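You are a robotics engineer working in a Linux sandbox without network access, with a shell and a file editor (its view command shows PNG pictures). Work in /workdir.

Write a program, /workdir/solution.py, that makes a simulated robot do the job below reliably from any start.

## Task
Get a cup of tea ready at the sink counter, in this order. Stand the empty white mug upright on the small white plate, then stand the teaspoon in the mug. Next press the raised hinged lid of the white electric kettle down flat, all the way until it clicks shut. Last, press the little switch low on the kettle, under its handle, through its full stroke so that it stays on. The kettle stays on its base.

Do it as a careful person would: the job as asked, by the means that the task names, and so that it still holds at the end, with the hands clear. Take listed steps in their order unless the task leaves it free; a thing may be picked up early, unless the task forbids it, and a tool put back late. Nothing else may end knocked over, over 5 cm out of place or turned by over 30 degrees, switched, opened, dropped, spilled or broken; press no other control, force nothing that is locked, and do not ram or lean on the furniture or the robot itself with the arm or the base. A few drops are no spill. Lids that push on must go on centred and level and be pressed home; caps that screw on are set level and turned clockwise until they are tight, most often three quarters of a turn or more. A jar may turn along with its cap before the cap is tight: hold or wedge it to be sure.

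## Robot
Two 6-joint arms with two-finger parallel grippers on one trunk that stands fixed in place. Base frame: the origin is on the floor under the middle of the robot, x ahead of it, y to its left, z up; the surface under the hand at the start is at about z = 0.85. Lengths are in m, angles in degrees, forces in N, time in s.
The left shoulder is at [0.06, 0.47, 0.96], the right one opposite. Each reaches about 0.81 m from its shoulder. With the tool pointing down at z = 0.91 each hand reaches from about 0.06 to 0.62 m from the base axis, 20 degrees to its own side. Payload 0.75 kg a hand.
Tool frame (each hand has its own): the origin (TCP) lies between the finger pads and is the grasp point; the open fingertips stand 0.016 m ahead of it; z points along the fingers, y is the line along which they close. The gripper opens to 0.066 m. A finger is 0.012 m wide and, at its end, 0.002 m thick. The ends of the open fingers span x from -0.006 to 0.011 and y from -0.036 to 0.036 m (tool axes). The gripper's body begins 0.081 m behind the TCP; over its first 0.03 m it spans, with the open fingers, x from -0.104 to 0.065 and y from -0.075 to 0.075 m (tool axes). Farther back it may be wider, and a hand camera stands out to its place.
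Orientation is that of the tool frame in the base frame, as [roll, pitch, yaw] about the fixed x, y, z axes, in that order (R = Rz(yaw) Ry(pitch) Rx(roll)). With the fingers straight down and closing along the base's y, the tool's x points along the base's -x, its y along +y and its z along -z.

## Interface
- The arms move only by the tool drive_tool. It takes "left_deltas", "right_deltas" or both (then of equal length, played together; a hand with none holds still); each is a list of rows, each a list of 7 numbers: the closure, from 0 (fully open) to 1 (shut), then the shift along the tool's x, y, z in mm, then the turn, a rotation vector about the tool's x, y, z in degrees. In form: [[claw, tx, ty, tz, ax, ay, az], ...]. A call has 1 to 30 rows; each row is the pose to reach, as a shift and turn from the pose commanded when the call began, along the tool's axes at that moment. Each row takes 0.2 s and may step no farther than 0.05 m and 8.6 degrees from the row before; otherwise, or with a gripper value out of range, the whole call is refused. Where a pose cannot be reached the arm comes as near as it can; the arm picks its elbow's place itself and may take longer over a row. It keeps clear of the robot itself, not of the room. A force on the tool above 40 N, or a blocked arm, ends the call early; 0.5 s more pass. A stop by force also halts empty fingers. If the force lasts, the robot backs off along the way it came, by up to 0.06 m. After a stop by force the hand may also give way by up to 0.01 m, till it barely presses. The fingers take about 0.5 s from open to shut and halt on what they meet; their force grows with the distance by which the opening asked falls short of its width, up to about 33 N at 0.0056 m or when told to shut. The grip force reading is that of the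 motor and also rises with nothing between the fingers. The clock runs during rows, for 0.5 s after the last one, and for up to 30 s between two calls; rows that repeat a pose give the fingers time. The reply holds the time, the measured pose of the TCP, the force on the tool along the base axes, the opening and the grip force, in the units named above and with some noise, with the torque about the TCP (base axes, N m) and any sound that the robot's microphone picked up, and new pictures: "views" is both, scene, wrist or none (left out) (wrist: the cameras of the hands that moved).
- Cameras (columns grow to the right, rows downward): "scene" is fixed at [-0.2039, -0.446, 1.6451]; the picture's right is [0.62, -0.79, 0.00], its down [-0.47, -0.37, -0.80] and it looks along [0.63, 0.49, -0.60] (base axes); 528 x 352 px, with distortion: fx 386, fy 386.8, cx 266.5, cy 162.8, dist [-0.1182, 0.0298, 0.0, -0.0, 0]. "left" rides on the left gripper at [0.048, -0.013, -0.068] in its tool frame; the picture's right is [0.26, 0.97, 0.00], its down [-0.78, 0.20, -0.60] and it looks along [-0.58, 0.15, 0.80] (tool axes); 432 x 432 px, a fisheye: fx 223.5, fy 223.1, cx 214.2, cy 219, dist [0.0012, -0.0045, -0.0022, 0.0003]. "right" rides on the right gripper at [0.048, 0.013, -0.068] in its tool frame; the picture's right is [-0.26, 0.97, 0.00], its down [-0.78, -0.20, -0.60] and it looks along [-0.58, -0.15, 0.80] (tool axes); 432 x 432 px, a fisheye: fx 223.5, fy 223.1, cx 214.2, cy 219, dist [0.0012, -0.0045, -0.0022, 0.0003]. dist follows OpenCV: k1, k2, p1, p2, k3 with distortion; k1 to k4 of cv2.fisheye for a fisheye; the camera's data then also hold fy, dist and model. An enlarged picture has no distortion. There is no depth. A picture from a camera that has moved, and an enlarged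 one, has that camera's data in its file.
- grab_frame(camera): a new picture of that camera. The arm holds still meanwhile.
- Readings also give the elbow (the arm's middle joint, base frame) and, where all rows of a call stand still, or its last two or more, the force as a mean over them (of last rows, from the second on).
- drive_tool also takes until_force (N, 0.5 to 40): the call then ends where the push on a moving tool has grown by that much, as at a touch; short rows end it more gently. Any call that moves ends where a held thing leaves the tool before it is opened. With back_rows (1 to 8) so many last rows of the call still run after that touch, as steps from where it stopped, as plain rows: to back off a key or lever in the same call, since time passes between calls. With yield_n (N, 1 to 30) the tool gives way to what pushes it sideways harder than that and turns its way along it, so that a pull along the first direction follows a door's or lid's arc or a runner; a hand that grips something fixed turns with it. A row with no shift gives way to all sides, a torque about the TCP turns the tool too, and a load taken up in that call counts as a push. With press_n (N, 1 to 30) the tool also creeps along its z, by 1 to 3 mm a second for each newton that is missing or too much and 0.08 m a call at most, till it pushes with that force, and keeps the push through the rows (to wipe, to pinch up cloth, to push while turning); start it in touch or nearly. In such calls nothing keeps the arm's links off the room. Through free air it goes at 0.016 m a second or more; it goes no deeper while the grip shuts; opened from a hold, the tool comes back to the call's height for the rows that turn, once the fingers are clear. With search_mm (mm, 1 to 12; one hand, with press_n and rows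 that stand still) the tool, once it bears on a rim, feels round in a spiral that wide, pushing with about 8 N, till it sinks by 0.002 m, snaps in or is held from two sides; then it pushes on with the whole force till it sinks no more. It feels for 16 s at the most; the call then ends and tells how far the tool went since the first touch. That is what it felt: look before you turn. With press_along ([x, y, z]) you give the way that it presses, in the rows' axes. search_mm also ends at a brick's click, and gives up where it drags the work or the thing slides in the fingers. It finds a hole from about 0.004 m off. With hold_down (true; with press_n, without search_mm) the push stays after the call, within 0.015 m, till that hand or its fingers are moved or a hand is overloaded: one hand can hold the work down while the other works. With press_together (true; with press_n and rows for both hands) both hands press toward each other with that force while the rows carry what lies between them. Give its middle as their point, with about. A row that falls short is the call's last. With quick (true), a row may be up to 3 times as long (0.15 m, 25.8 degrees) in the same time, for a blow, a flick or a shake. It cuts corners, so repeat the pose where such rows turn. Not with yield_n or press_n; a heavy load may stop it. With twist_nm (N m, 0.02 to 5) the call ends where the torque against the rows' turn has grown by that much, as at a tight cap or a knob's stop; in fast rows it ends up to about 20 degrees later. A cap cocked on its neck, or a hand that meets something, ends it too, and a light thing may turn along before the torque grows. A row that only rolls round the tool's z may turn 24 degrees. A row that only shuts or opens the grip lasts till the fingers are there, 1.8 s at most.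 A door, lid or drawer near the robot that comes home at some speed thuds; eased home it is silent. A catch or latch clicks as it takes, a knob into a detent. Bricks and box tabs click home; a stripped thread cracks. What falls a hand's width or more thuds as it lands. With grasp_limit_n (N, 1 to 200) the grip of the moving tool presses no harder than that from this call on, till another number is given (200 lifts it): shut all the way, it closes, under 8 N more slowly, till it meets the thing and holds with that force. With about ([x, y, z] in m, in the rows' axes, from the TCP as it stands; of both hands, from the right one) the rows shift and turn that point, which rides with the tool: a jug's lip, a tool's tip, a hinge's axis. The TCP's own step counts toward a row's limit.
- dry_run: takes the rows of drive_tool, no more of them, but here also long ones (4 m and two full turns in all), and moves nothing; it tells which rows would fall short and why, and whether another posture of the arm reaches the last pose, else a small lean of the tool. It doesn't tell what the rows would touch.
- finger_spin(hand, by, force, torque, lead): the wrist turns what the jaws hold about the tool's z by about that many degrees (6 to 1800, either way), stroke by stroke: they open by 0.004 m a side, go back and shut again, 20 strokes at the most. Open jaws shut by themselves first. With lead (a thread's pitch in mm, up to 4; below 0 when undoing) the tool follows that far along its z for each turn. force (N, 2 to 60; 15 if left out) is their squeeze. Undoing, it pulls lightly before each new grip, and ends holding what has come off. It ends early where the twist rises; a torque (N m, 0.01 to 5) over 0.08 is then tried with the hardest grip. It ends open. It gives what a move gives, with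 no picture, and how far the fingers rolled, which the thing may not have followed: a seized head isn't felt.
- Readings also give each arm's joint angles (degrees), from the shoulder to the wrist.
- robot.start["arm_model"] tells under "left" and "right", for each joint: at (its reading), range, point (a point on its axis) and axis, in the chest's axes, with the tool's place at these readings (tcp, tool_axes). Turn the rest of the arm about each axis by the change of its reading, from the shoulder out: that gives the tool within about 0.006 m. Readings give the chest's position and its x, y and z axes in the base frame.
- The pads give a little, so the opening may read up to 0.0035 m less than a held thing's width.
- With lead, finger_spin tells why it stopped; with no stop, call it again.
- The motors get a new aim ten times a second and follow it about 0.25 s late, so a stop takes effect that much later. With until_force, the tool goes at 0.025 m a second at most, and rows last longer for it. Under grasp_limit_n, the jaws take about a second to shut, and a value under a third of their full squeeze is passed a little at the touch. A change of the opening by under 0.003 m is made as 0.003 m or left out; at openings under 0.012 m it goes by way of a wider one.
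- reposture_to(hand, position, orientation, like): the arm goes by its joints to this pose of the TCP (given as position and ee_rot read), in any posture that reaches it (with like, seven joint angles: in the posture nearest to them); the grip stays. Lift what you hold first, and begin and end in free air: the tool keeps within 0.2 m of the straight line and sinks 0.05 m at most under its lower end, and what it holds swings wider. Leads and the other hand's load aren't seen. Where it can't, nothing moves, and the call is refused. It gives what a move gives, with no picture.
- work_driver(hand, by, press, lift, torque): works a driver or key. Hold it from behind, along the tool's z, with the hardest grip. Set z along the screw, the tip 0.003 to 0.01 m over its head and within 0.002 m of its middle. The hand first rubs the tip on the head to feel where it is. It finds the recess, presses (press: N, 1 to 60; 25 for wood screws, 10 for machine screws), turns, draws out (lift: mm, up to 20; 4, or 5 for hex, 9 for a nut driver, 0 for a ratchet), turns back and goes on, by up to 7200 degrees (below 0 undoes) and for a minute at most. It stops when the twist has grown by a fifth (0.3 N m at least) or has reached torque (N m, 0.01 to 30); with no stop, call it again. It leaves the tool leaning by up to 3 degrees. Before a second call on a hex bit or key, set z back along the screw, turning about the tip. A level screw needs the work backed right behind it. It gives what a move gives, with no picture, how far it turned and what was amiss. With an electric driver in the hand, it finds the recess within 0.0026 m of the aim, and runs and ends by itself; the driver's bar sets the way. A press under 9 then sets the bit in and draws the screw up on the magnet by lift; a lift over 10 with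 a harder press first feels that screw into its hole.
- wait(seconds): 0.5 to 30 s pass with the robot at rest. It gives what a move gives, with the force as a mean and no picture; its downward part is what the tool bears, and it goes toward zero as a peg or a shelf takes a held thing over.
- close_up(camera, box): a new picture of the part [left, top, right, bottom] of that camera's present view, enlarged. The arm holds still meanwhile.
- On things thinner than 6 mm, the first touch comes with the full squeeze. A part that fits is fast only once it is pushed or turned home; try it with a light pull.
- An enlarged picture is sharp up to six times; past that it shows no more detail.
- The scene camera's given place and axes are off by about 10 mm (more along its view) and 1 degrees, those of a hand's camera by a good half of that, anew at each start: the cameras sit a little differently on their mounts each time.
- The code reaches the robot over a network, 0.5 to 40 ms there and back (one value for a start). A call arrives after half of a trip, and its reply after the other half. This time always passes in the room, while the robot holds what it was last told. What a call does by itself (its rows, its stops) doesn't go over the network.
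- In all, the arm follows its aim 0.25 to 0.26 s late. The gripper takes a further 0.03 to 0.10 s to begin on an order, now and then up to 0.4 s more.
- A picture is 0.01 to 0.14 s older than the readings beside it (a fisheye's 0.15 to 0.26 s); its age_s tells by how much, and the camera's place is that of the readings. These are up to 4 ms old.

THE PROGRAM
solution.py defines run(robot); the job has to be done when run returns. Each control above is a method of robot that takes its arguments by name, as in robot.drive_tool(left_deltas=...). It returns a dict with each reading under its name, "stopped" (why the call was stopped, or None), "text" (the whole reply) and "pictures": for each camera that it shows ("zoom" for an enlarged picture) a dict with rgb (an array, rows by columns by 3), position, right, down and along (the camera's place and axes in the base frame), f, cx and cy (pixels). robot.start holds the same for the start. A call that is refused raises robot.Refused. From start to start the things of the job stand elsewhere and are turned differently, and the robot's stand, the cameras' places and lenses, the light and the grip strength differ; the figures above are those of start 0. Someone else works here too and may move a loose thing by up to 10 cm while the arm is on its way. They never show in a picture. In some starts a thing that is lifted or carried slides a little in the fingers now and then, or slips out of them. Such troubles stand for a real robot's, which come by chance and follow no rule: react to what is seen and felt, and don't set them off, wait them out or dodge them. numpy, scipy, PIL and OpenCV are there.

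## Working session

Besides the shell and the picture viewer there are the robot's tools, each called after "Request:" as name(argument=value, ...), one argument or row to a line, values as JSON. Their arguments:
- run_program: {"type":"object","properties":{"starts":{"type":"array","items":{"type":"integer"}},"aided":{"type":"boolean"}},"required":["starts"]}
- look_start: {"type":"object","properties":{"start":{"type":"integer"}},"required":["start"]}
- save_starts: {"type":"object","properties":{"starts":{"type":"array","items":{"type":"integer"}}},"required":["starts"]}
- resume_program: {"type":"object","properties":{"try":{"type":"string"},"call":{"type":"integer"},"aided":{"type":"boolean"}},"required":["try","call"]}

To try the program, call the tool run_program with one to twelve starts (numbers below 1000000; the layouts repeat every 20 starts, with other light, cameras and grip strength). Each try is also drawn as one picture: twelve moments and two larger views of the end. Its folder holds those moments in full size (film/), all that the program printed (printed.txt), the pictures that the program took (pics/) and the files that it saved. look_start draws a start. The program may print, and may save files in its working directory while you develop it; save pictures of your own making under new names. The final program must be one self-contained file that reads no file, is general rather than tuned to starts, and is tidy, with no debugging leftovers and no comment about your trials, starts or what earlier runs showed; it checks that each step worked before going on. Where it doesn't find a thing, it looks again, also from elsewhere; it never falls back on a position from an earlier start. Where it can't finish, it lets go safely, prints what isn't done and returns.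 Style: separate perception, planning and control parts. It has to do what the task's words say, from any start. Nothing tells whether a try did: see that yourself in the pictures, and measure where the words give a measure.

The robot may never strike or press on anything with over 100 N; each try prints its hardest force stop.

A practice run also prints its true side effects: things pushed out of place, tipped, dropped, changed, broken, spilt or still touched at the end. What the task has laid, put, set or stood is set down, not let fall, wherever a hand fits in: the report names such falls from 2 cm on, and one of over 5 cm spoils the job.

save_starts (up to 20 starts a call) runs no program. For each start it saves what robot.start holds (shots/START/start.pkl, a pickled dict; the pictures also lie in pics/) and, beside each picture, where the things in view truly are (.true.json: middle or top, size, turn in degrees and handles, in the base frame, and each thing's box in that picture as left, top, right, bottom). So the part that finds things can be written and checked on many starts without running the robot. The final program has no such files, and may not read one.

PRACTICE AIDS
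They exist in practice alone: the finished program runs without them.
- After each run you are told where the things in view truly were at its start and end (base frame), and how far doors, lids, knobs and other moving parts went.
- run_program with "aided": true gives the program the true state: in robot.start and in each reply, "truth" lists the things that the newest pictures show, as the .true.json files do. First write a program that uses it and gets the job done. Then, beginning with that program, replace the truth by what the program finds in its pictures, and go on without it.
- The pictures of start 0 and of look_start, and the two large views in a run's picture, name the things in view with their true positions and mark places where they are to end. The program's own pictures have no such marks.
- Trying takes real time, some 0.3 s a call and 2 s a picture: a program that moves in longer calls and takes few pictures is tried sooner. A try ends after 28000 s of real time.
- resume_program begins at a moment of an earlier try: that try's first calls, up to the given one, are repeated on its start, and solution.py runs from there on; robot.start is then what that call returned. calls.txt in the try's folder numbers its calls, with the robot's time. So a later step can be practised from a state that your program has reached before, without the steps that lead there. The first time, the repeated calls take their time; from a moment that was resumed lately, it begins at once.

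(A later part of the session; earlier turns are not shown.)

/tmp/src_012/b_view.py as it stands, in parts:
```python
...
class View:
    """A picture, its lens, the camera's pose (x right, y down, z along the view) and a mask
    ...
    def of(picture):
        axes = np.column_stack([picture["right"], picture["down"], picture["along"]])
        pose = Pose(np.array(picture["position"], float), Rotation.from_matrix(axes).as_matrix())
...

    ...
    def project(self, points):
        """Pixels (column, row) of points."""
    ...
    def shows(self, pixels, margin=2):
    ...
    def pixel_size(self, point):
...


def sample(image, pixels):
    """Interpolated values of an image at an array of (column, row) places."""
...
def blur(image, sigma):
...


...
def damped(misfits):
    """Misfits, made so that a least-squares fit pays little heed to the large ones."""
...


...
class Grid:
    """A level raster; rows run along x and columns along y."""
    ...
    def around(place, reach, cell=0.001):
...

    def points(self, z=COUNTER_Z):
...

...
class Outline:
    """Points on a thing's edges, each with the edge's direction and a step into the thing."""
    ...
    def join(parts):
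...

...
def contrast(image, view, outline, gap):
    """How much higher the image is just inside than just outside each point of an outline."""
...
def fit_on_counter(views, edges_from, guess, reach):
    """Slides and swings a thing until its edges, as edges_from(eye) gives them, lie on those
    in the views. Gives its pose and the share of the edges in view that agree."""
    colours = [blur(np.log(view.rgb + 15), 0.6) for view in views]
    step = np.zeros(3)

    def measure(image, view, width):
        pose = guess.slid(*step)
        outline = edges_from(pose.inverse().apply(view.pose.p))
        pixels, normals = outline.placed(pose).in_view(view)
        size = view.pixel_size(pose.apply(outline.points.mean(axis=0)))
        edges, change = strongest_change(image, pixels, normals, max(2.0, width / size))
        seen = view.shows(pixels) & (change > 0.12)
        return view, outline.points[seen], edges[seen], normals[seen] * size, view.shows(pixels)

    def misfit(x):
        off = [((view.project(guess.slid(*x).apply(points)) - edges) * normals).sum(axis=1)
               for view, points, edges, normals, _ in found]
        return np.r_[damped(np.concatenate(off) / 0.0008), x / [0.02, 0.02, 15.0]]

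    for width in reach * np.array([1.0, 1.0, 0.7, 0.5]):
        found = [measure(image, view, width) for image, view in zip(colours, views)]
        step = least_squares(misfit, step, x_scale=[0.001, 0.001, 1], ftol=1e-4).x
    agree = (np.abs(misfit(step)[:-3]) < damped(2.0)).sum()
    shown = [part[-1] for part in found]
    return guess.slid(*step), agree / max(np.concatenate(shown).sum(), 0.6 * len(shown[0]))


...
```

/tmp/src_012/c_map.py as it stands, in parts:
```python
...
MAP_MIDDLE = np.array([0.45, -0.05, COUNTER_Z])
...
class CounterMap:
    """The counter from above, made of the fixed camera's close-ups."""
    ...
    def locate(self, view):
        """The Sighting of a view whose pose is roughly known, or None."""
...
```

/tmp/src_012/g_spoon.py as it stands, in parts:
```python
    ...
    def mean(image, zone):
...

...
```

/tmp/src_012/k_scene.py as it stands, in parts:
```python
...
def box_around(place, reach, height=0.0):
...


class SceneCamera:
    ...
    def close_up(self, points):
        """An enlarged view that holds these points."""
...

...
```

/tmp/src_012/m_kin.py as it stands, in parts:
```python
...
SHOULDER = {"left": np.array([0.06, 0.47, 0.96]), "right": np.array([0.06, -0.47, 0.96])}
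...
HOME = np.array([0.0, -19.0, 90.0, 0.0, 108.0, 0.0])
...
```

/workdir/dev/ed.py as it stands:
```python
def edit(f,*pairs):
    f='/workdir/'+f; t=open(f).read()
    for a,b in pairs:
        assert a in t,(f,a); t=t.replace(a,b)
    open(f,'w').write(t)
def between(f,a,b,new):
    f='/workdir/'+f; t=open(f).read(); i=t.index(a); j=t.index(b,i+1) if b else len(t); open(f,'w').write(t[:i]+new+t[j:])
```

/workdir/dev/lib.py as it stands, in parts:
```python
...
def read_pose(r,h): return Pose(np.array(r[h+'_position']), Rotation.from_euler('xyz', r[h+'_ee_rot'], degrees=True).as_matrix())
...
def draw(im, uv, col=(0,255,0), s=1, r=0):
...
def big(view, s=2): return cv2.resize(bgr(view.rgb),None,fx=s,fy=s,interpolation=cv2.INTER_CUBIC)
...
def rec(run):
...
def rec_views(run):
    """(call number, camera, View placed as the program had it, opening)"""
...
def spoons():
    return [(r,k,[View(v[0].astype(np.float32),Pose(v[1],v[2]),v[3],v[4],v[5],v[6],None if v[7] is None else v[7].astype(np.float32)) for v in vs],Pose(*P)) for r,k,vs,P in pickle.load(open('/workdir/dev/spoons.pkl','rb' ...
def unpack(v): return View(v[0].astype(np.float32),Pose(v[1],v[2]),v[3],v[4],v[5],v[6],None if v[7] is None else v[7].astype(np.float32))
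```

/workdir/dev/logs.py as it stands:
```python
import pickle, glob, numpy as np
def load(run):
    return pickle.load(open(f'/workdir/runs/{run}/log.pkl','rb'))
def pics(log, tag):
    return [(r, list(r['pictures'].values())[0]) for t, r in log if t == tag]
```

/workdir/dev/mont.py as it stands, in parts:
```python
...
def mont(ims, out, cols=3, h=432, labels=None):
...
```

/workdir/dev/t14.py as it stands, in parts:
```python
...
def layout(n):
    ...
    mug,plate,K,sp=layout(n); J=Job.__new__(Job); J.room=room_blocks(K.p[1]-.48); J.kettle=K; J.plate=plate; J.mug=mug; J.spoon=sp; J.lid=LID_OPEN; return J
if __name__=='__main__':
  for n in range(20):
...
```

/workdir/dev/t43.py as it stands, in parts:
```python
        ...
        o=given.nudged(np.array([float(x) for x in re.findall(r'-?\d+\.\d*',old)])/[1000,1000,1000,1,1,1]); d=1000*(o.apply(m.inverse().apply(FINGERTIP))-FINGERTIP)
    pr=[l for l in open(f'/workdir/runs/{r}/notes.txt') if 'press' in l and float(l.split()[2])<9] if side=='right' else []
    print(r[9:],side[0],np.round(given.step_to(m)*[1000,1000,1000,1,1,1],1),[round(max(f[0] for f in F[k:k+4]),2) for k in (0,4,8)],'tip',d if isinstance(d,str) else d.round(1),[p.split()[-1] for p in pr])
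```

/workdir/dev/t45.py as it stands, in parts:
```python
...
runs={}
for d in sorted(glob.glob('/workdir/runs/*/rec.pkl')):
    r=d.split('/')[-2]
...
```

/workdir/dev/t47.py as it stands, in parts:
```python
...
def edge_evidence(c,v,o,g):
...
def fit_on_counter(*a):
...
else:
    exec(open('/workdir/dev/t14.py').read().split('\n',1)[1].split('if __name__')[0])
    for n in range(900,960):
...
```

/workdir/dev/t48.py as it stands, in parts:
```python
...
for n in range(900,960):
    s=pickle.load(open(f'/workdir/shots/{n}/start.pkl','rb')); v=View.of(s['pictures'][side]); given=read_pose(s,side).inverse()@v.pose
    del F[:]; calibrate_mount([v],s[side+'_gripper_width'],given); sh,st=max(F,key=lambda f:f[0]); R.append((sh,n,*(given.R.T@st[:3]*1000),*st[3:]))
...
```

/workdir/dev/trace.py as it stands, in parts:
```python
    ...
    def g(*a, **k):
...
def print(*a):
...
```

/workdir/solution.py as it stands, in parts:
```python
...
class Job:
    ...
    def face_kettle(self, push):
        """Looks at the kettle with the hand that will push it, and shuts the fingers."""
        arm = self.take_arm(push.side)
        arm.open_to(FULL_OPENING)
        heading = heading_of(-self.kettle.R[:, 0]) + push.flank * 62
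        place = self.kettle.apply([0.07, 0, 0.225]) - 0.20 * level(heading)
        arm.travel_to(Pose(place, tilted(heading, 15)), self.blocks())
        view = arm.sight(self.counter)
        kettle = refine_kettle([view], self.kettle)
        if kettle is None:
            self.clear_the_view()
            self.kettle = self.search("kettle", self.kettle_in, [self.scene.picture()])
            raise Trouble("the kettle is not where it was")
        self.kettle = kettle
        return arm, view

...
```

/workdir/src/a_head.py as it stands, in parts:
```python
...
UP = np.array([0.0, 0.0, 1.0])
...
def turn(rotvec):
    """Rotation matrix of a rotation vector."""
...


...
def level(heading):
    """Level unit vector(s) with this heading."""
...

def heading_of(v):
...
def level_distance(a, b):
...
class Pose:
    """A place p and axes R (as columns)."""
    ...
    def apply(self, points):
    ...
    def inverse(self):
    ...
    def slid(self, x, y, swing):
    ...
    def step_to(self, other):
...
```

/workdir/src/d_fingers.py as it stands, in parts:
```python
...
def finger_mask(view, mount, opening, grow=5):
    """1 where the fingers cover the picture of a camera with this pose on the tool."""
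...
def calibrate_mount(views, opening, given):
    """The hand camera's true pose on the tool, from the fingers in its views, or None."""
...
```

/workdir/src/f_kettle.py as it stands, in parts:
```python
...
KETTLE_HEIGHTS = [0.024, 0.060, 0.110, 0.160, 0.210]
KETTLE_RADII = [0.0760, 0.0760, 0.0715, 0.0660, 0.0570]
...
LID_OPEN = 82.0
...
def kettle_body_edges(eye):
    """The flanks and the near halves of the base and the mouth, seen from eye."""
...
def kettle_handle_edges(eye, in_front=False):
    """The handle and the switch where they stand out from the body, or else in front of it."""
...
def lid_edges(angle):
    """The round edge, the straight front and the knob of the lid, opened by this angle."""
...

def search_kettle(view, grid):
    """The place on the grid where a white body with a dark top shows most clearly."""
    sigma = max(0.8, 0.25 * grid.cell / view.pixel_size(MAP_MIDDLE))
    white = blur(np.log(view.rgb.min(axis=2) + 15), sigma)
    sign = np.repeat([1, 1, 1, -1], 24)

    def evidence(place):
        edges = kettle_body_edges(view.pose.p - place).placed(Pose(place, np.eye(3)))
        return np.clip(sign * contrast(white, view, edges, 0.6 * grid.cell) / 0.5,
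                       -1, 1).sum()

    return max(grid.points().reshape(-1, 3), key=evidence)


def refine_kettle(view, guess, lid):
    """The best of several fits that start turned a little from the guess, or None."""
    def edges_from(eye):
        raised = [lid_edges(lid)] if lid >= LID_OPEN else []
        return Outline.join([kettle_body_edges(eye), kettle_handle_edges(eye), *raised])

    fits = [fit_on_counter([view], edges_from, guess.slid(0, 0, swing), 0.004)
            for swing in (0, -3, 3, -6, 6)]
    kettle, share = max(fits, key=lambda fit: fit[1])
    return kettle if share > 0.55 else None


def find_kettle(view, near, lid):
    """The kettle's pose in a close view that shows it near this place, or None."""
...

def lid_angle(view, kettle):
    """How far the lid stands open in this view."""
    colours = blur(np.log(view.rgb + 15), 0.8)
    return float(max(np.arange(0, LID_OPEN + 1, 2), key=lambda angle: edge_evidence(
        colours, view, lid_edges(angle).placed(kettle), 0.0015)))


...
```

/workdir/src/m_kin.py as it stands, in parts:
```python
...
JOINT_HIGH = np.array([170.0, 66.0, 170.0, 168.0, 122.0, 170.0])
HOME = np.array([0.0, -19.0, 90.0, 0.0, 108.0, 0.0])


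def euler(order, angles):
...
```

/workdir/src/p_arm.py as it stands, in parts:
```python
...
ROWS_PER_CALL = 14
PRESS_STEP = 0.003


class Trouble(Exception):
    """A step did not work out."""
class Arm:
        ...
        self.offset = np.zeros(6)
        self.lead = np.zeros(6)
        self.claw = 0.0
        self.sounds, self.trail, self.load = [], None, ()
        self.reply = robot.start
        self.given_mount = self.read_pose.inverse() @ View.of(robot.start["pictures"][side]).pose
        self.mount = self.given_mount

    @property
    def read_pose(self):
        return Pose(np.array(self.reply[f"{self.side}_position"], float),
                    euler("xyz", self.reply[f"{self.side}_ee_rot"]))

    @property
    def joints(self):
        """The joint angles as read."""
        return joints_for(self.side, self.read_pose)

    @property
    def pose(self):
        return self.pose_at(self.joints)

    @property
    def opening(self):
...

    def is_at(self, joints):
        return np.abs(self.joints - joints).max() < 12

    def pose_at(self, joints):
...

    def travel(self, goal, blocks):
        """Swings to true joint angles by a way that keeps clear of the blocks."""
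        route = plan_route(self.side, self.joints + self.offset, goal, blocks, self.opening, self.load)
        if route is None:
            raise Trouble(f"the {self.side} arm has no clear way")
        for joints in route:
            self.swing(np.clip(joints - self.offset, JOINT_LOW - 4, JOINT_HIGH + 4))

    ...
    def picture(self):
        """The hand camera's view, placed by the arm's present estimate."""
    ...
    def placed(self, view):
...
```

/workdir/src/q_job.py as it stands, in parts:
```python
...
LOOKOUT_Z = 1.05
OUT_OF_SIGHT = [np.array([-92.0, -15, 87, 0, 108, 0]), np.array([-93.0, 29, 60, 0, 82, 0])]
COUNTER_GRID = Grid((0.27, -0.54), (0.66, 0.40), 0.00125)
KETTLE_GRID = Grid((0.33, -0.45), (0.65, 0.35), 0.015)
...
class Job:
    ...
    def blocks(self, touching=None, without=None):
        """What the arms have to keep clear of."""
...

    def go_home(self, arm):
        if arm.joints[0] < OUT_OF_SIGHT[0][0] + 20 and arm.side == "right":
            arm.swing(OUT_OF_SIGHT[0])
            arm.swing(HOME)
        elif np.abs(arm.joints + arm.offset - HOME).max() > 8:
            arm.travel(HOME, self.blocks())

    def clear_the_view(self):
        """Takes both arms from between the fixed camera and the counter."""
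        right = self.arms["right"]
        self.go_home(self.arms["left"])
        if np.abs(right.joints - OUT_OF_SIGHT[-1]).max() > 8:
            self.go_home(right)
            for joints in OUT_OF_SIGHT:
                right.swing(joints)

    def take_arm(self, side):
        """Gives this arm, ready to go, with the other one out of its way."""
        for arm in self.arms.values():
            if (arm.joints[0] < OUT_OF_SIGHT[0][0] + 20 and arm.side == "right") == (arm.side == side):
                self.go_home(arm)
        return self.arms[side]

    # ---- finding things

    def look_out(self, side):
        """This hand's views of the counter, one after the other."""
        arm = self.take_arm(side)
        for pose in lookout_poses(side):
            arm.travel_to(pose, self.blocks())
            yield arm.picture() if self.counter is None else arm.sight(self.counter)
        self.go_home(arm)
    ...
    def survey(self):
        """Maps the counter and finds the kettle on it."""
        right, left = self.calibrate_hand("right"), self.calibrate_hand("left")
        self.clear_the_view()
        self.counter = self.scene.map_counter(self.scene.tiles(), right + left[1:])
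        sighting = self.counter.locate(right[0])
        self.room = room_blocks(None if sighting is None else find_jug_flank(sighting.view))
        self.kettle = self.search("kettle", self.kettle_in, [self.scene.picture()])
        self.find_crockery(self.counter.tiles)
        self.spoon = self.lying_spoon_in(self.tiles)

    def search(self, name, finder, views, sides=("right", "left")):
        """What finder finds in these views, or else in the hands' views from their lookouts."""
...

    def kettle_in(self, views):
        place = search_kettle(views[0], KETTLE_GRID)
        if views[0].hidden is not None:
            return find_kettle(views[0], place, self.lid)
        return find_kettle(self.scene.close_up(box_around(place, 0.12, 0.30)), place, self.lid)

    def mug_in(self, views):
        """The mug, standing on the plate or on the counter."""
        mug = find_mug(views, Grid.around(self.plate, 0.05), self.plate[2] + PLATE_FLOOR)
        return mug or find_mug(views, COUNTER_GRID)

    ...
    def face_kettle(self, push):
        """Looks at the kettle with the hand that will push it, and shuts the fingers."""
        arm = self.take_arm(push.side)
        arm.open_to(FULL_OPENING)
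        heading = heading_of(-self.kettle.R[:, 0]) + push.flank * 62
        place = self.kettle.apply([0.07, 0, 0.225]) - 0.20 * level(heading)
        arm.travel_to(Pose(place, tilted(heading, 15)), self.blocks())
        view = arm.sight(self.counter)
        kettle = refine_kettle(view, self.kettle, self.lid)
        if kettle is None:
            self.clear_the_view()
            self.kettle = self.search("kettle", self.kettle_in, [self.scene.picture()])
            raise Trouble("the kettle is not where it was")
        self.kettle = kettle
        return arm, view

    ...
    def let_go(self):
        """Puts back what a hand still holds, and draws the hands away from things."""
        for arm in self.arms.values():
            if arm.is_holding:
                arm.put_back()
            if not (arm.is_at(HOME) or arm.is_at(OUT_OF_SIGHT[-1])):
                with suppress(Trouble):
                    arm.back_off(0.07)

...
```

View /workdir/view/a.png

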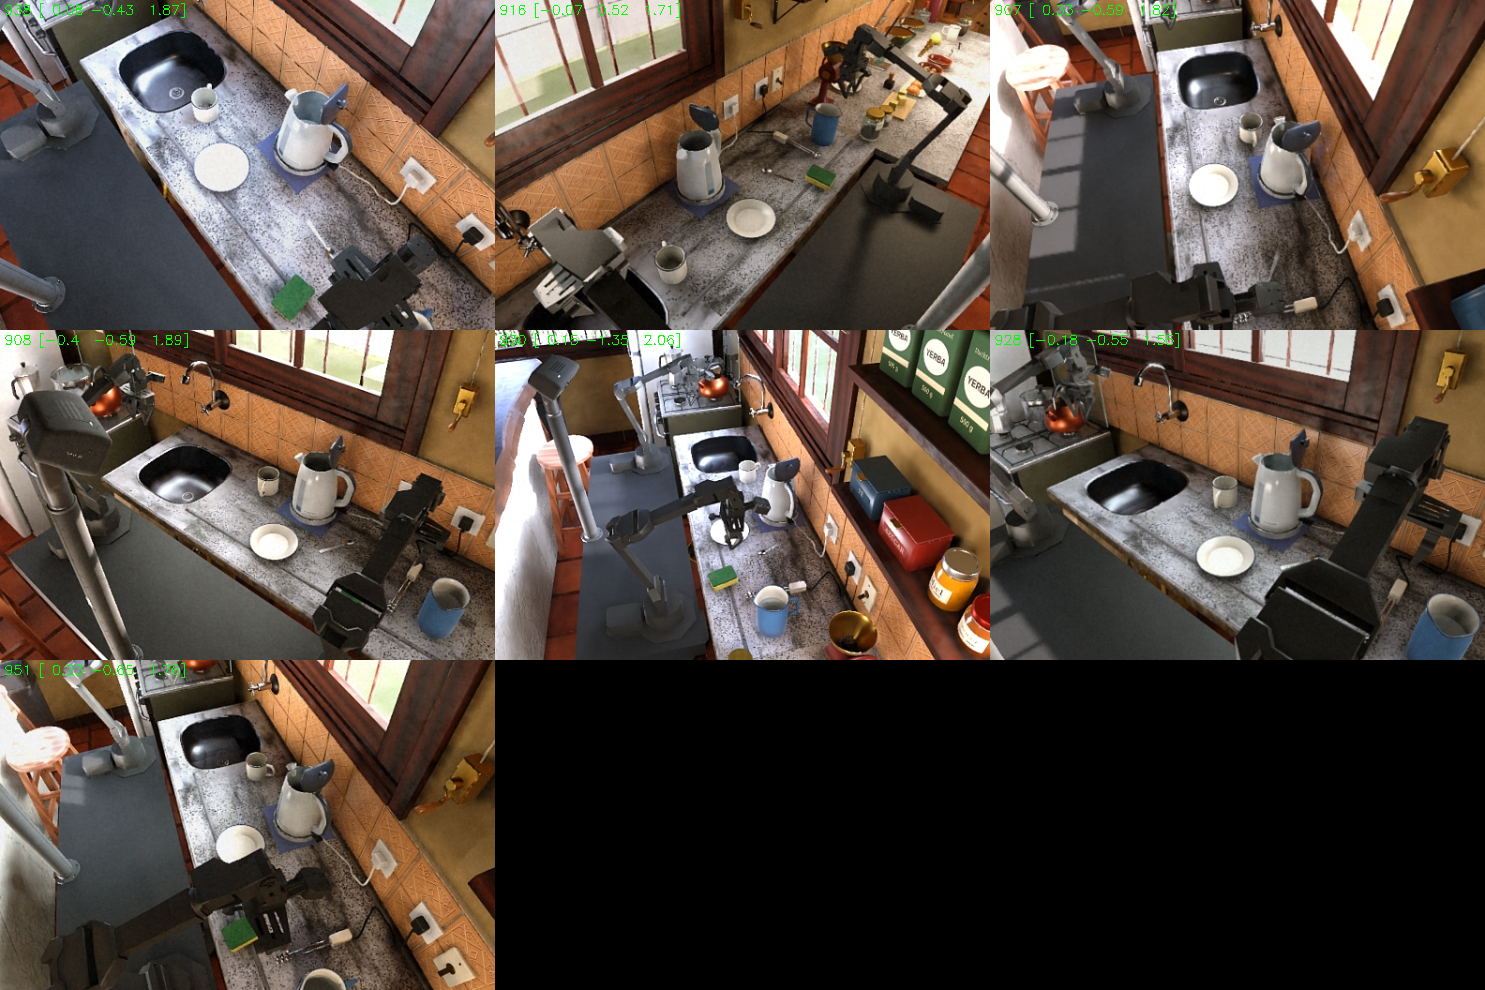

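```bash
cd /workdir; cat > dev/t49.py <<'EOF'
exec(open('/workdir/dev/t14.py').read().split('if __name__')[0])
def scores(view,grid,mode):
    sigma = max(0.8, 0.25 * grid.cell / view.pixel_size(MAP_MIDDLE))
    white = blur(np.log(view.rgb.min(axis=2) + 15), sigma); col=blur(np.log(view.rgb + 15), sigma)
    sign = np.repeat([1, 1, 1, -1], 24); out=[]
    for place in grid.points().reshape(-1,3):
        edges = kettle_body_edges(view.pose.p - place).placed(Pose(place, np.eye(3)))
        c=sign * contrast(white, view, edges, 0.6 * grid.cell)
        out.append(np.clip(c/0.5,-1,1).sum())
    return np.array(out)
res=[]
for n in list(range(20))+list(range(900,960)):
    v=View.of(pickle.load(open(f'/workdir/shots/{n}/start.pkl','rb'))['pictures']['scene']); K=layout(n%20)[2]
    P=KETTLE_GRID.points().reshape(-1,3); s=scores(v,KETTLE_GRID,0); d=level_distance(P,K.p)
    res.append((round(s[d<.05].max()-s[d>.07].max(),1),n,round(s[d<.05].max(),1),P[d>.07][s[d>.07].argmax()][:2].round(2).tolist()))
print(str(sorted(res)[:10]).replace('np.float32',''))
EOF
python3 dev/t49.py > /tmp/o1 &
cat > dev/t50.py <<'EOF'
exec(open('/workdir/dev/t14.py').read().split('if __name__')[0])
for r in sorted(glob.glob('/workdir/runs/013_*')):
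    r=r.split('/')[-1]; vs=rec_views(r); K=layout(int(r[9:])%20)[2]; M=CounterMap([v for i,c,v,o in vs if c=='scene'][:3]); out=[]
    s=rec(r)[0]
    for i,c,v,o in [x for x in vs if x[1]!='scene'][:4]:
        given=read_pose(s,c).inverse()@View.of(s['pictures'][c]).pose; v=replace(v,hidden=finger_mask(v,given,.066)); g=M.locate(v)
        if g is None: out.append('noloc'); continue
        p=search_kettle(g.view,KETTLE_GRID); k=find_kettle(g.view,p,LID_OPEN)
        out.append((int(1000*level_distance(p,K.p)),k and (K.step_to(k)[[0,1,5]]*[1000,1000,1]).round().astype(int).tolist()))
    print(r,out)
EOF
python3 dev/t50.py; wait; cat /tmp/o1
```

```text
013_start20 [(55, None), (34, None), (65, [-3, -2, 1]), (89, None)]
013_start26 [(44, [0, 1, 0]), (224, None), (55, None), (55, None)]
013_start33 [(397, [-253, -304, -21]), (39, [-8, 0, 90]), (6, [-6, -1, 2]), (16, [-8, 1, 0])]
013_start34 [(400, [-244, -331, -5]), (8, [-8, 0, -90]), (6, [-7, -1, 3]), (87, None)]
013_start36 [(409, [-249, -313, -110]), (6, None), (6, [-1, -4, 2]), (6, [-2, -2, -1])]
013_start37 [(96, None), (1, None), (65, None), (76, None)]
013_start38 [(405, [-294, -276, 5]), (1, None), (55, None), (55, None)]
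013_start9 [(63, None), (307, None), (76, None), (1, [0, 0, 7])]
[(np.float64(4.7), 928, np.float64(63.4), [0.63, -0.01]), (np.float64(6.9), 930, np.float64(54.7), [0.53, 0.09]), (np.float64(7.8), 1, np.float64(50.7), [0.65, 0.02]), (np.float64(10.0), 951, np.float64(49.1), [0.42, 0.27]), (np.float64(13.4), 3, np.float64(56.8), [0.36, 0.29]), (np.float64(13.9), 8, np.float64(54.9), [0.34, 0.29]), (np.float64(14.9), 921, np.float64(60.8), [0.39, -0.27]), (np.float64(16.9), 904, np.float64(59.6), [0.39, 0.33]), (np.float64(17.5), 9, np.float64(58.8), [0.38, 0.3]), (np.float64(17.9), 18, np.float64(54.4), [0.63, 0.0])]
```

```bash
cd /workdir; cat > dev/t51.py <<'EOF'
exec(open('/workdir/dev/t14.py').read().split('if __name__')[0])
def pack(v): return (v.rgb.astype(np.uint8),v.pose.p,v.pose.R,v.focal,v.centre,v.model,v.dist,None if v.hidden is None else v.hidden.astype(np.uint8))
data=[]
runs={}
for d in sorted(glob.glob('/workdir/runs/*/rec.pkl')):
    r=d.split('/')[-2]
    if int(r[:3])>=11: runs[r.split('_')[1]]=r
for r in runs.values():
    vs=rec_views(r); K=layout(int(r[9:])%20)[2]; sc=[v for i,c,v,o in vs if c=='scene']; M=CounterMap(sc[:3]); s=rec(r)[0]
    data.append((r,'scene',pack(sc[4]),(K.p,K.R),82))
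    for i,c,v,o in [x for x in vs if x[1]!='scene'][:4]:
        given=read_pose(s,c).inverse()@View.of(s['pictures'][c]).pose; m=calibrate_mount([v],.066,given) or given
        g=M.locate(replace(v,hidden=finger_mask(v,m,.066)))
        if g: data.append((r,'look%d'%i,pack(g.view),(K.p,K.R),82))
    calls=[int(l[1:l.index(']')]) for l in open(f'/workdir/runs/{r}/notes.txt') if 'refine_kettle' in l][1:]
    for k,i in enumerate(calls): data.append((r,'face%d'%k,pack([v for j,c,v,o in vs if j==i][0]),(K.p,K.R),0 if k else 82))
pickle.dump(data,open('/workdir/dev/kviews.pkl','wb')); print(len(data))
EOF
python3 dev/t51.py; cat > dev/t52.py <<'EOF'
exec(open('/workdir/dev/lib.py').read())
D=pickle.load(open('/workdir/dev/kviews.pkl','rb')); ims=[];lab=[]
for r,k,v,K,lid in D:
    if r in('013_start37','013_start36') and k not in('scene','face2'):
        v=unpack(v); K=Pose(*K); im=big(v,1); e=K.inverse().apply(v.pose.p)
        draw(im,v.project(Outline.join([kettle_body_edges(e),kettle_handle_edges(e,True),lid_edges(lid)]).placed(K).points)); ims.append(im); lab.append(r[9:]+k)
mont(ims,'/workdir/view/a.png',4,380,lab)
EOF
rm -f view/a.png; python3 dev/t52.py
```

```text
117
```

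View /workdir/view/a.png

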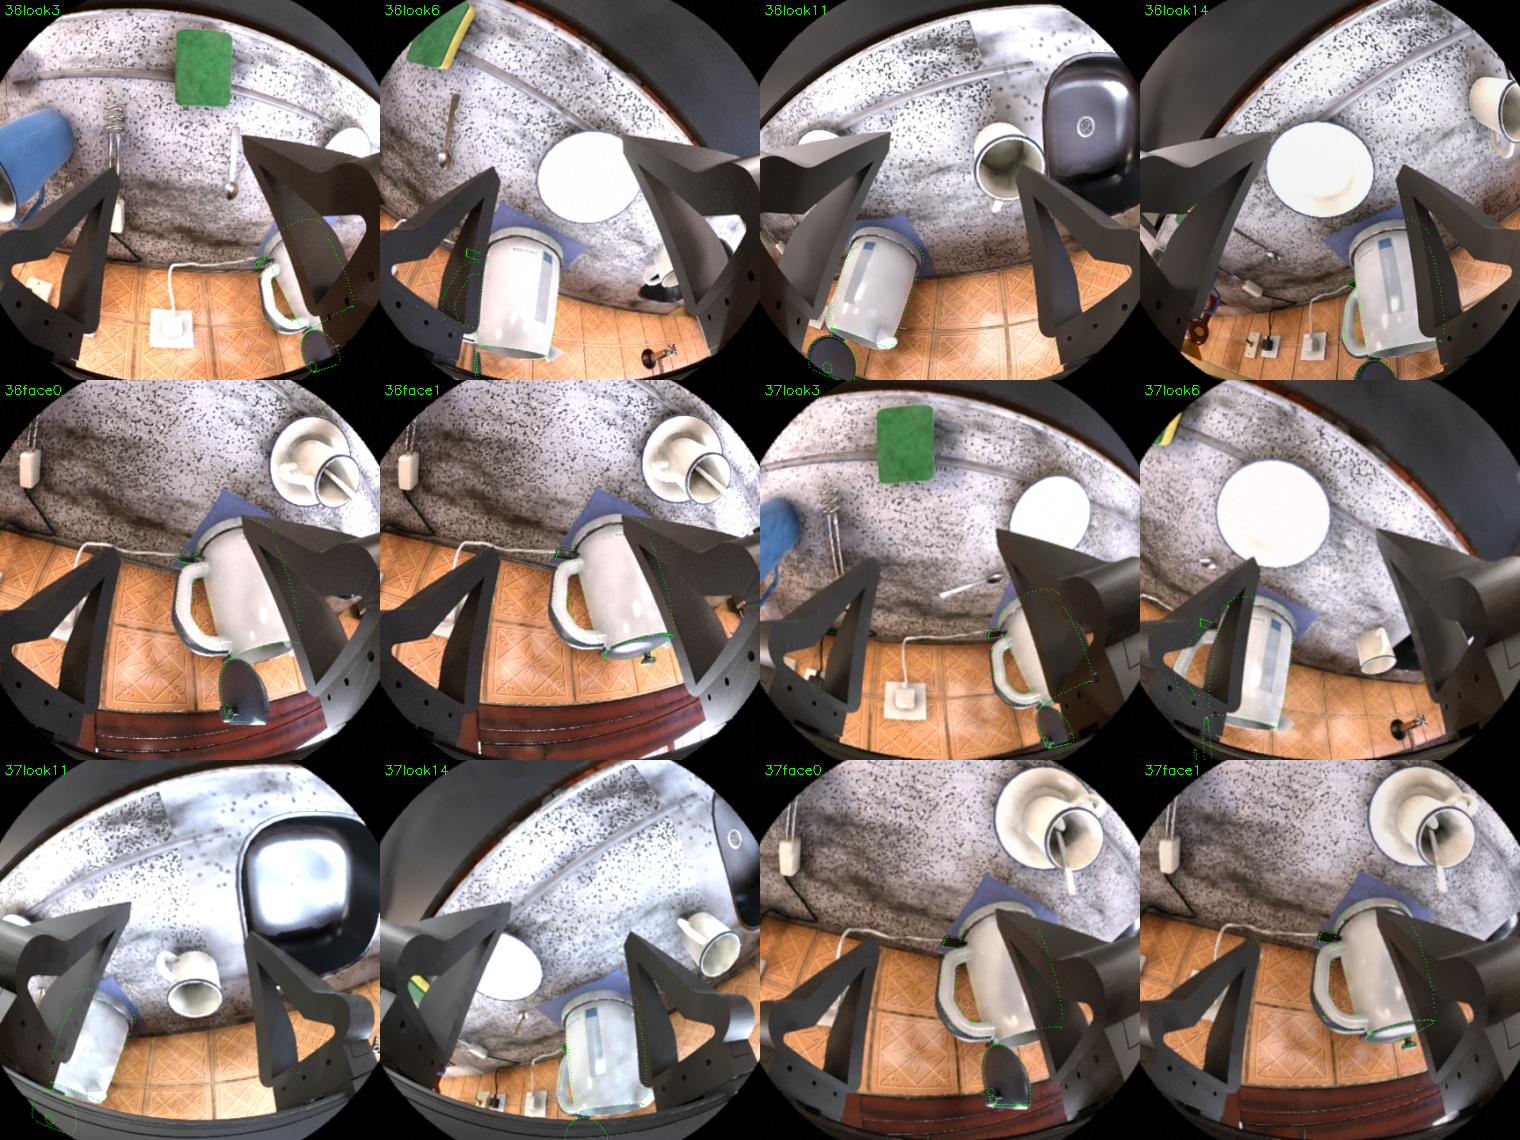

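```bash
cd /workdir; python3 - <<'EOF'
import sys; sys.path.insert(0,'dev')
from ed import *
between('src/f_kettle.py','def search_kettle','def lid_angle','''def search_kettle(views, grid):
    """The place on the grid where a white body with a dark top shows most clearly."""
    whites = [blur(np.log(view.rgb.min(axis=2) + 15),
                   max(0.8, 0.25 * grid.cell / view.pixel_size(MAP_MIDDLE))) for view in views]
    sign = np.repeat([1, 1, 1, -1], 24)

    def evidence(white, view, place):
        edges = kettle_body_edges(view.pose.p - place).placed(Pose(place, np.eye(3)))
        return np.clip(sign * contrast(white, view, edges, 0.6 * grid.cell) / 0.5, -1, 1).sum()

    return max(grid.points().reshape(-1, 3),
               key=lambda place: sum(evidence(*pair, place) for pair in zip(whites, views)))


def kettle_evidence(views, colours, kettle, lid):
    """How many points of the handle, switch and lid lie on edges, and how many are in view."""
    on_edges = in_view = 0
    for view, image in zip(views, colours):
        handle = kettle_handle_edges(kettle.inverse().apply(view.pose.p), in_front=True)
        edges = Outline.join([handle, lid_edges(lid)]).placed(kettle)
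        on_edges += edge_evidence(image, view, edges, 0.003)
        in_view += view.shows(view.project(edges.points)).sum()
    return on_edges, in_view


def plain_share(views, colours, kettle):
    """The share of the kettle's body in view that is free of speckle and tint."""
    plain = []
    for view, image in zip(views, colours):
        z = np.linspace(0.05, 0.19, 12)[:, None, None]
        out = level(heading_of(view.pose.p - kettle.p) + np.linspace(-50, 50, 12))
        pixels = view.project(kettle.p + np.interp(z, KETTLE_HEIGHTS, KETTLE_RADII) * out + z * UP)
        pixels = pixels[view.shows(pixels)]
        if len(pixels):
            grain = blur(np.abs(image - blur(image, 2.0)).mean(axis=2), 1.5)
            plain += list((sample(grain, pixels) < 0.02) & (np.ptp(sample(image, pixels), axis=1) < 0.3))
    return np.sum(plain) / max(len(plain), 40)


def refine_kettle(views, guess, lid):
    """The best of several fits that start turned a little from the guess, or None."""
    def edges_from(eye):
        raised = [lid_edges(lid)] if lid >= LID_OPEN else []
        return Outline.join([kettle_body_edges(eye), kettle_handle_edges(eye), *raised])

    fits = [fit_on_counter(views, edges_from, guess.slid(0, 0, swing), 0.004)
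            for swing in (0, -3, 3, -6, 6)]
    kettle, share = max(fits, key=lambda fit: fit[1])
    colours = [blur(np.log(view.rgb + 15), 1.0) for view in views]
    on_edges, in_view = kettle_evidence(views, colours, kettle, lid)
    fits = share > 0.5 and on_edges > 0.5 * max(in_view, 60)
    return kettle if fits and plain_share(views, colours, kettle) > 0.4 else None


def find_kettle(views, near, lid):
    """The kettle's pose in close views that show it near this place, or None."""
    place = search_kettle(views, Grid.around(near, 0.036, 0.006))
    body, _ = fit_on_counter(views, kettle_body_edges, Pose(place, np.eye(3)), 0.006)
    colours = [blur(np.log(view.rgb + 15), 1.0) for view in views]
    guess = max((Pose(body.p, turn(heading * UP)) for heading in range(0, 360, 2)),
                key=lambda pose: np.dot(kettle_evidence(views, colours, pose, lid), [1, -0.4]))
    return refine_kettle(views, guess, lid)


''')
EOF
cat > dev/t53.py <<'EOF'
exec(open('/workdir/dev/lib.py').read())
D=pickle.load(open('/workdir/dev/kviews.pkl','rb')); G={}
for r,k,v,K,lid in D: G.setdefault((r,'look' if k[:4]=='look' else k),[[],Pose(*K),lid])[0].append(unpack(v))
L={}
def spy(n):
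    f=globals()[n]
    def g(*a): o=f(*a); L.setdefault(n,[]).append(o); return o
    globals()[n]=g
spy('fit_on_counter')
def stats(vs,guess,lid):
    L.clear(); refine_kettle(vs,guess,lid); k,sh=max(L['fit_on_counter'],key=lambda f:f[1]); col=[blur(np.log(v.rgb+15),1.) for v in vs]; e,n=kettle_evidence(vs,col,k,lid)
    return k,[sh,e/max(n,60),plain_share(vs,col,k)]
R={}; rng=np.random.default_rng(0); part=int(sys.argv[1])
for j,((r,k),(vs,K,lid)) in enumerate(G.items()):
    if (k in('scene','look'))!=part: continue
    kk,s=stats(vs,K,lid); R.setdefault((k,'true'),[]).append(s)
    R.setdefault((k,'turned'),[]).append(stats(vs,K.slid(0,0,rng.choice([-1,1])*rng.uniform(25,90)),lid)[1])
    R.setdefault((k,'moved'),[]).append(stats(vs,K.slid(*(rng.uniform(.03,.2)*level(rng.uniform(90,270))[:2]),0),lid)[1])
    if k=='look':
        f=find_kettle(vs,search_kettle(vs,KETTLE_GRID),lid); print(r[9:],f and (K.step_to(f)[[0,1,5]]*[1000,1000,1]).round().astype(int).tolist(),end=' ')
print()
for k,v in R.items(): v=np.array(v); print(k,len(v),'min',v.min(0).round(2),'med',np.median(v,0).round(2),'max',v.max(0).round(2))
EOF
python3 dev/t53.py 0 > /tmp/o1 & python3 dev/t53.py 1; wait; cat /tmp/o1
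```

```text
1 [1, -2, -1] 10 [-9, -2, 0] 15 [-2, 2, 0] 19 [0, -1, 1] 11 [-4, 1, 0] 12 [-4, -2, -1] 2 [-3, -4, -1] 9 [-1, 0, 0] 20 [-4, 0, -1] 26 [-1, 1, 0] 33 [-8, 1, 1] 34 [-9, 1, 0] 36 [-2, -3, -1] 37 [-1, -4, -1] 38 [-1, 2, 0] 
('scene', 'true') 15 min [0.39 0.56 0.58] med [0.76 0.89 0.85] max [0.81 0.93 0.9 ]
('scene', 'turned') 15 min [0.37 0.29 0.58] med [0.55 0.4  0.85] max [0.64 0.56 0.9 ]
('scene', 'moved') 15 min [0.28 0.23 0.01] med [0.37 0.37 0.2 ] max [0.47 0.45 0.75]
('look', 'true') 15 min [0.53 0.7  0.81] med [0.74 0.97 0.88] max [0.78 1.04 0.95]
('look', 'turned') 15 min [0.38 0.17 0.81] med [0.56 0.38 0.88] max [0.68 0.55 0.95]
('look', 'moved') 15 min [0.13 0.2  0.01] med [0.2  0.27 0.41] max [0.26 0.38 0.53]

('face0', 'true') 14 min [0.61 0.81 0.89] med [0.73 0.9  0.94] max [0.81 0.97 0.98]
('face0', 'turned') 14 min [0.37 0.28 0.86] med [0.43 0.48 0.94] max [0.47 0.69 0.97]
('face0', 'moved') 14 min [0. 0. 0.] med [0.24 0.28 0.29] max [0.48 0.61 1.  ]
('face1', 'true') 14 min [0.6  0.86 0.8 ] med [0.78 0.91 0.94] max [0.83 0.93 0.98]
('face1', 'turned') 14 min [0.4  0.45 0.81] med [0.57 0.63 0.94] max [0.74 0.78 0.98]
('face1', 'moved') 14 min [0. 0. 0.] med [0.31 0.29 0.17] max [0.54 0.49 0.78]
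('face2', 'true') 14 min [0.56 0.79 0.88] med [0.68 0.9  0.94] max [0.74 0.96 0.97]
('face2', 'turned') 14 min [0.36 0.44 0.81] med [0.55 0.63 0.94] max [0.7  0.8  0.97]
('face2', 'moved') 14 min [0.09 0.   0.  ] med [0.29 0.3  0.33] max [0.6  0.53 0.9 ]
```

```bash
cd /workdir; python3 - <<'EOF'
import sys; sys.path.insert(0,'dev')
from ed import *
between('src/f_kettle.py','def kettle_evidence','def lid_angle','''def kettle_evidence(views, colours, kettle):
    """How many points of the handle, the switch and the open or shut lid lie on edges, and
    how many of them are in view."""
    def count(view, image, lid):
        handle = kettle_handle_edges(kettle.inverse().apply(view.pose.p), in_front=True)
        edges = Outline.join([handle, lid_edges(lid)]).placed(kettle)
        return edge_evidence(image, view, edges, 0.003), view.shows(view.project(edges.points)).sum()

    return max((np.sum([count(*pair, lid) for pair in zip(views, colours)], axis=0)
                for lid in (LID_OPEN, 0.0)), key=surplus)


def surplus(evidence):
    on_edges, in_view = evidence
    return on_edges - 0.4 * in_view


def kettle_edges(eye):
    return Outline.join([kettle_body_edges(eye), kettle_handle_edges(eye)])


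def refine_kettle(views, guess):
    """The best of several fits that start turned a little from the guess, or None."""
    colours = [blur(np.log(view.rgb + 15), 1.0) for view in views]
    fits = [fit_on_counter(views, kettle_edges, guess.slid(0, 0, swing), 0.004)
            for swing in (0, -3, 3, -6, 6)]
    (on_edges, in_view), kettle = max(((kettle_evidence(views, colours, fit), fit) for fit in fits),
                                      key=lambda pair: surplus(pair[0]))
    return kettle if on_edges > 0.68 * max(in_view, 60) else None


def find_kettle(views, near):
    """The kettle's pose in close views that show it near this place, or None."""
    place = search_kettle(views, Grid.around(near, 0.036, 0.006))
    body = fit_on_counter(views, kettle_body_edges, Pose(place, np.eye(3)), 0.006)
    colours = [blur(np.log(view.rgb + 15), 1.0) for view in views]
    guess = max((Pose(body.p, turn(heading * UP)) for heading in range(0, 360, 2)),
                key=lambda pose: surplus(kettle_evidence(views, colours, pose)))
    return refine_kettle(views, guess)


''')
edit('src/b_view.py',('''    in the views. Gives its pose and the share of the edges in view that agree."""''','''    in the views. Gives its pose."""'''),
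("normals[seen] * size, view.shows(pixels)","normals[seen] * size"),("edges, normals, _ in found","edges, normals in found"),
('''    agree = (np.abs(misfit(step)[:-3]) < damped(2.0)).sum()
    shown = [part[-1] for part in found]
    return guess.slid(*step), agree / max(np.concatenate(shown).sum(), 0.6 * len(shown[0]))
''','''    return guess.slid(*step)
'''))
edit('src/m_kin.py',("HOME = np.array([0.0, -19.0, 90.0, 0.0, 108.0, 0.0])\n",'''HOME = np.array([0.0, -19.0, 90.0, 0.0, 108.0, 0.0])
OUTWARD = {"left": 1, "right": -1}
'''))
edit('src/q_job.py',("OUT_OF_SIGHT = [np.array([-92.0, -15, 87, 0, 108, 0]), np.array([-93.0, 29, 60, 0, 82, 0])]\n",""),
('''        self.kettle = self.search("kettle", self.kettle_in, [self.scene.picture()])
        self.find_crockery''','''        self.locate_kettle()
        self.find_crockery'''),
('''        kettle = refine_kettle(view, self.kettle, self.lid)
        if kettle is None:
            self.clear_the_view()
            self.kettle = self.search("kettle", self.kettle_in, [self.scene.picture()])
''','''        kettle = refine_kettle([view], self.kettle)
        if kettle is None:
            self.locate_kettle()
'''),
("if not (arm.is_at(HOME) or arm.is_at(OUT_OF_SIGHT[-1])):","if not (arm.is_home or arm.is_parked):"))
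between('src/q_job.py','    def go_home','    # ---- finding','''    def go_home(self, arm):
        if arm.is_parked:
            arm.unpark()
        elif not arm.is_home:
            arm.travel(HOME, self.blocks())

    def clear_the_view(self):
        """Takes both arms from between the fixed camera and the counter."""
        for arm in self.arms.values():
            if not arm.is_parked:
                self.go_home(arm)
                if self.scene.view.pose.p[1] * OUTWARD[arm.side] > 0:
                    arm.park()

    def take_arm(self, side):
        """Gives this arm, ready to go, with the other one out of its way."""
        for arm in self.arms.values():
            if arm.is_parked == (arm.side == side):
                self.go_home(arm)
        return self.arms[side]

''')
between('src/q_job.py','    def kettle_in','    def mug_in','''    def locate_kettle(self):
        """Finds the kettle with the fixed camera, or else with both hands."""
        self.clear_the_view()
        place = search_kettle([self.scene.picture()], KETTLE_GRID)
        kettle = find_kettle([self.scene.close_up(box_around(place, 0.12, 0.30))], place)
        if kettle is None:
            views = [view for side in SHOULDER for view in self.look_out(side)]
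            kettle = find_kettle(views, search_kettle(views, KETTLE_GRID))
        if kettle is None:
            raise Trouble("the kettle was not found")
        self.kettle = kettle

''')
edit('src/p_arm.py',("PRESS_STEP = 0.003\n","PRESS_STEP = 0.003\nPARKING_WAY = np.array([[92.0, -15, 87, 0, 108, 0], [93.0, 29, 60, 0, 82, 0]])\n"),
('''    def is_at(self, joints):
        return np.abs(self.joints - joints).max() < 12
''','''    @property
    def is_home(self):
        return np.abs(self.joints + self.offset - HOME).max() < 8

    @property
    def is_parked(self):
        return self.joints[0] * OUTWARD[self.side] > PARKING_WAY[0, 0] - 20
'''),
('''    def travel(self, goal''','''    def park(self):
        """Swings from home out to the arm's own side."""
        for joints in PARKING_WAY:
            self.swing(np.r_[OUTWARD[self.side] * joints[0], joints[1:]])

    def unpark(self):
        self.swing(np.r_[self.joints[0], PARKING_WAY[0, 1:]])
        self.swing(HOME - self.offset)

    def travel(self, goal'''))
EOF
cat > dev/t53.py <<'EOF'
exec(open('/workdir/dev/lib.py').read())
D=pickle.load(open('/workdir/dev/kviews.pkl','rb')); G={}
for r,k,v,K,lid in D: G.setdefault((r,'look' if k[:4]=='look' else k),[[],Pose(*K),lid])[0].append(unpack(v))
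R={}; part=int(sys.argv[1]); S={}
def sh(vs,k):
    e,n=kettle_evidence(vs,[blur(np.log(v.rgb+15),1.) for v in vs],k); return e/max(n,60)
for (r,k),(vs,K,lid) in G.items():
    if (k in('scene','face0','face1','face2'))!=part: continue
    if k in('scene','look'): f=find_kettle(vs,search_kettle(vs,KETTLE_GRID) if k=='look' else K.p+[.01,-.01,0]); S[r]=f
    else: f=refine_kettle(vs,S[r]); S[r]=f or S[r]
    if f is None: print('NONE',r,k); continue
    R.setdefault(k,[]).append([*(K.step_to(f)[[0,1,5]]*[1000,1000,1]),sh(vs,f)])
for k,v in R.items(): v=np.array(v); print(k,len(v),'min',v.min(0).round(2),'med',np.median(v,0).round(2),'max',v.max(0).round(2))
EOF
python3 dev/t53.py 0 > /tmp/o1 & python3 dev/t53.py 1; wait; cat /tmp/o1; bash dev/mk.sh
```

```text
scene 15 min [-9.48 -3.85 -0.52  0.82] med [-2.52 -0.09  0.25  0.89] max [0.88 1.94 1.67 0.92]
face0 14 min [-8.64 -3.95 -0.44  0.82] med [-2.06 -1.08 -0.05  0.9 ] max [2.24 1.66 0.56 0.97]
face1 14 min [-9.32 -4.64 -0.9   0.87] med [-1.77 -1.69 -0.26  0.91] max [2.49 3.14 1.09 0.94]
face2 14 min [-9.26 -7.08 -4.85  0.81] med [-2.36 -2.5  -3.15  0.92] max [-1.41  6.7  -0.56  0.96]
look 15 min [-8.77 -3.88 -2.08  0.7 ] med [-1.96 -0.34 -0.96  0.81] max [ 1.08  1.82 -0.48  1.02]
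```

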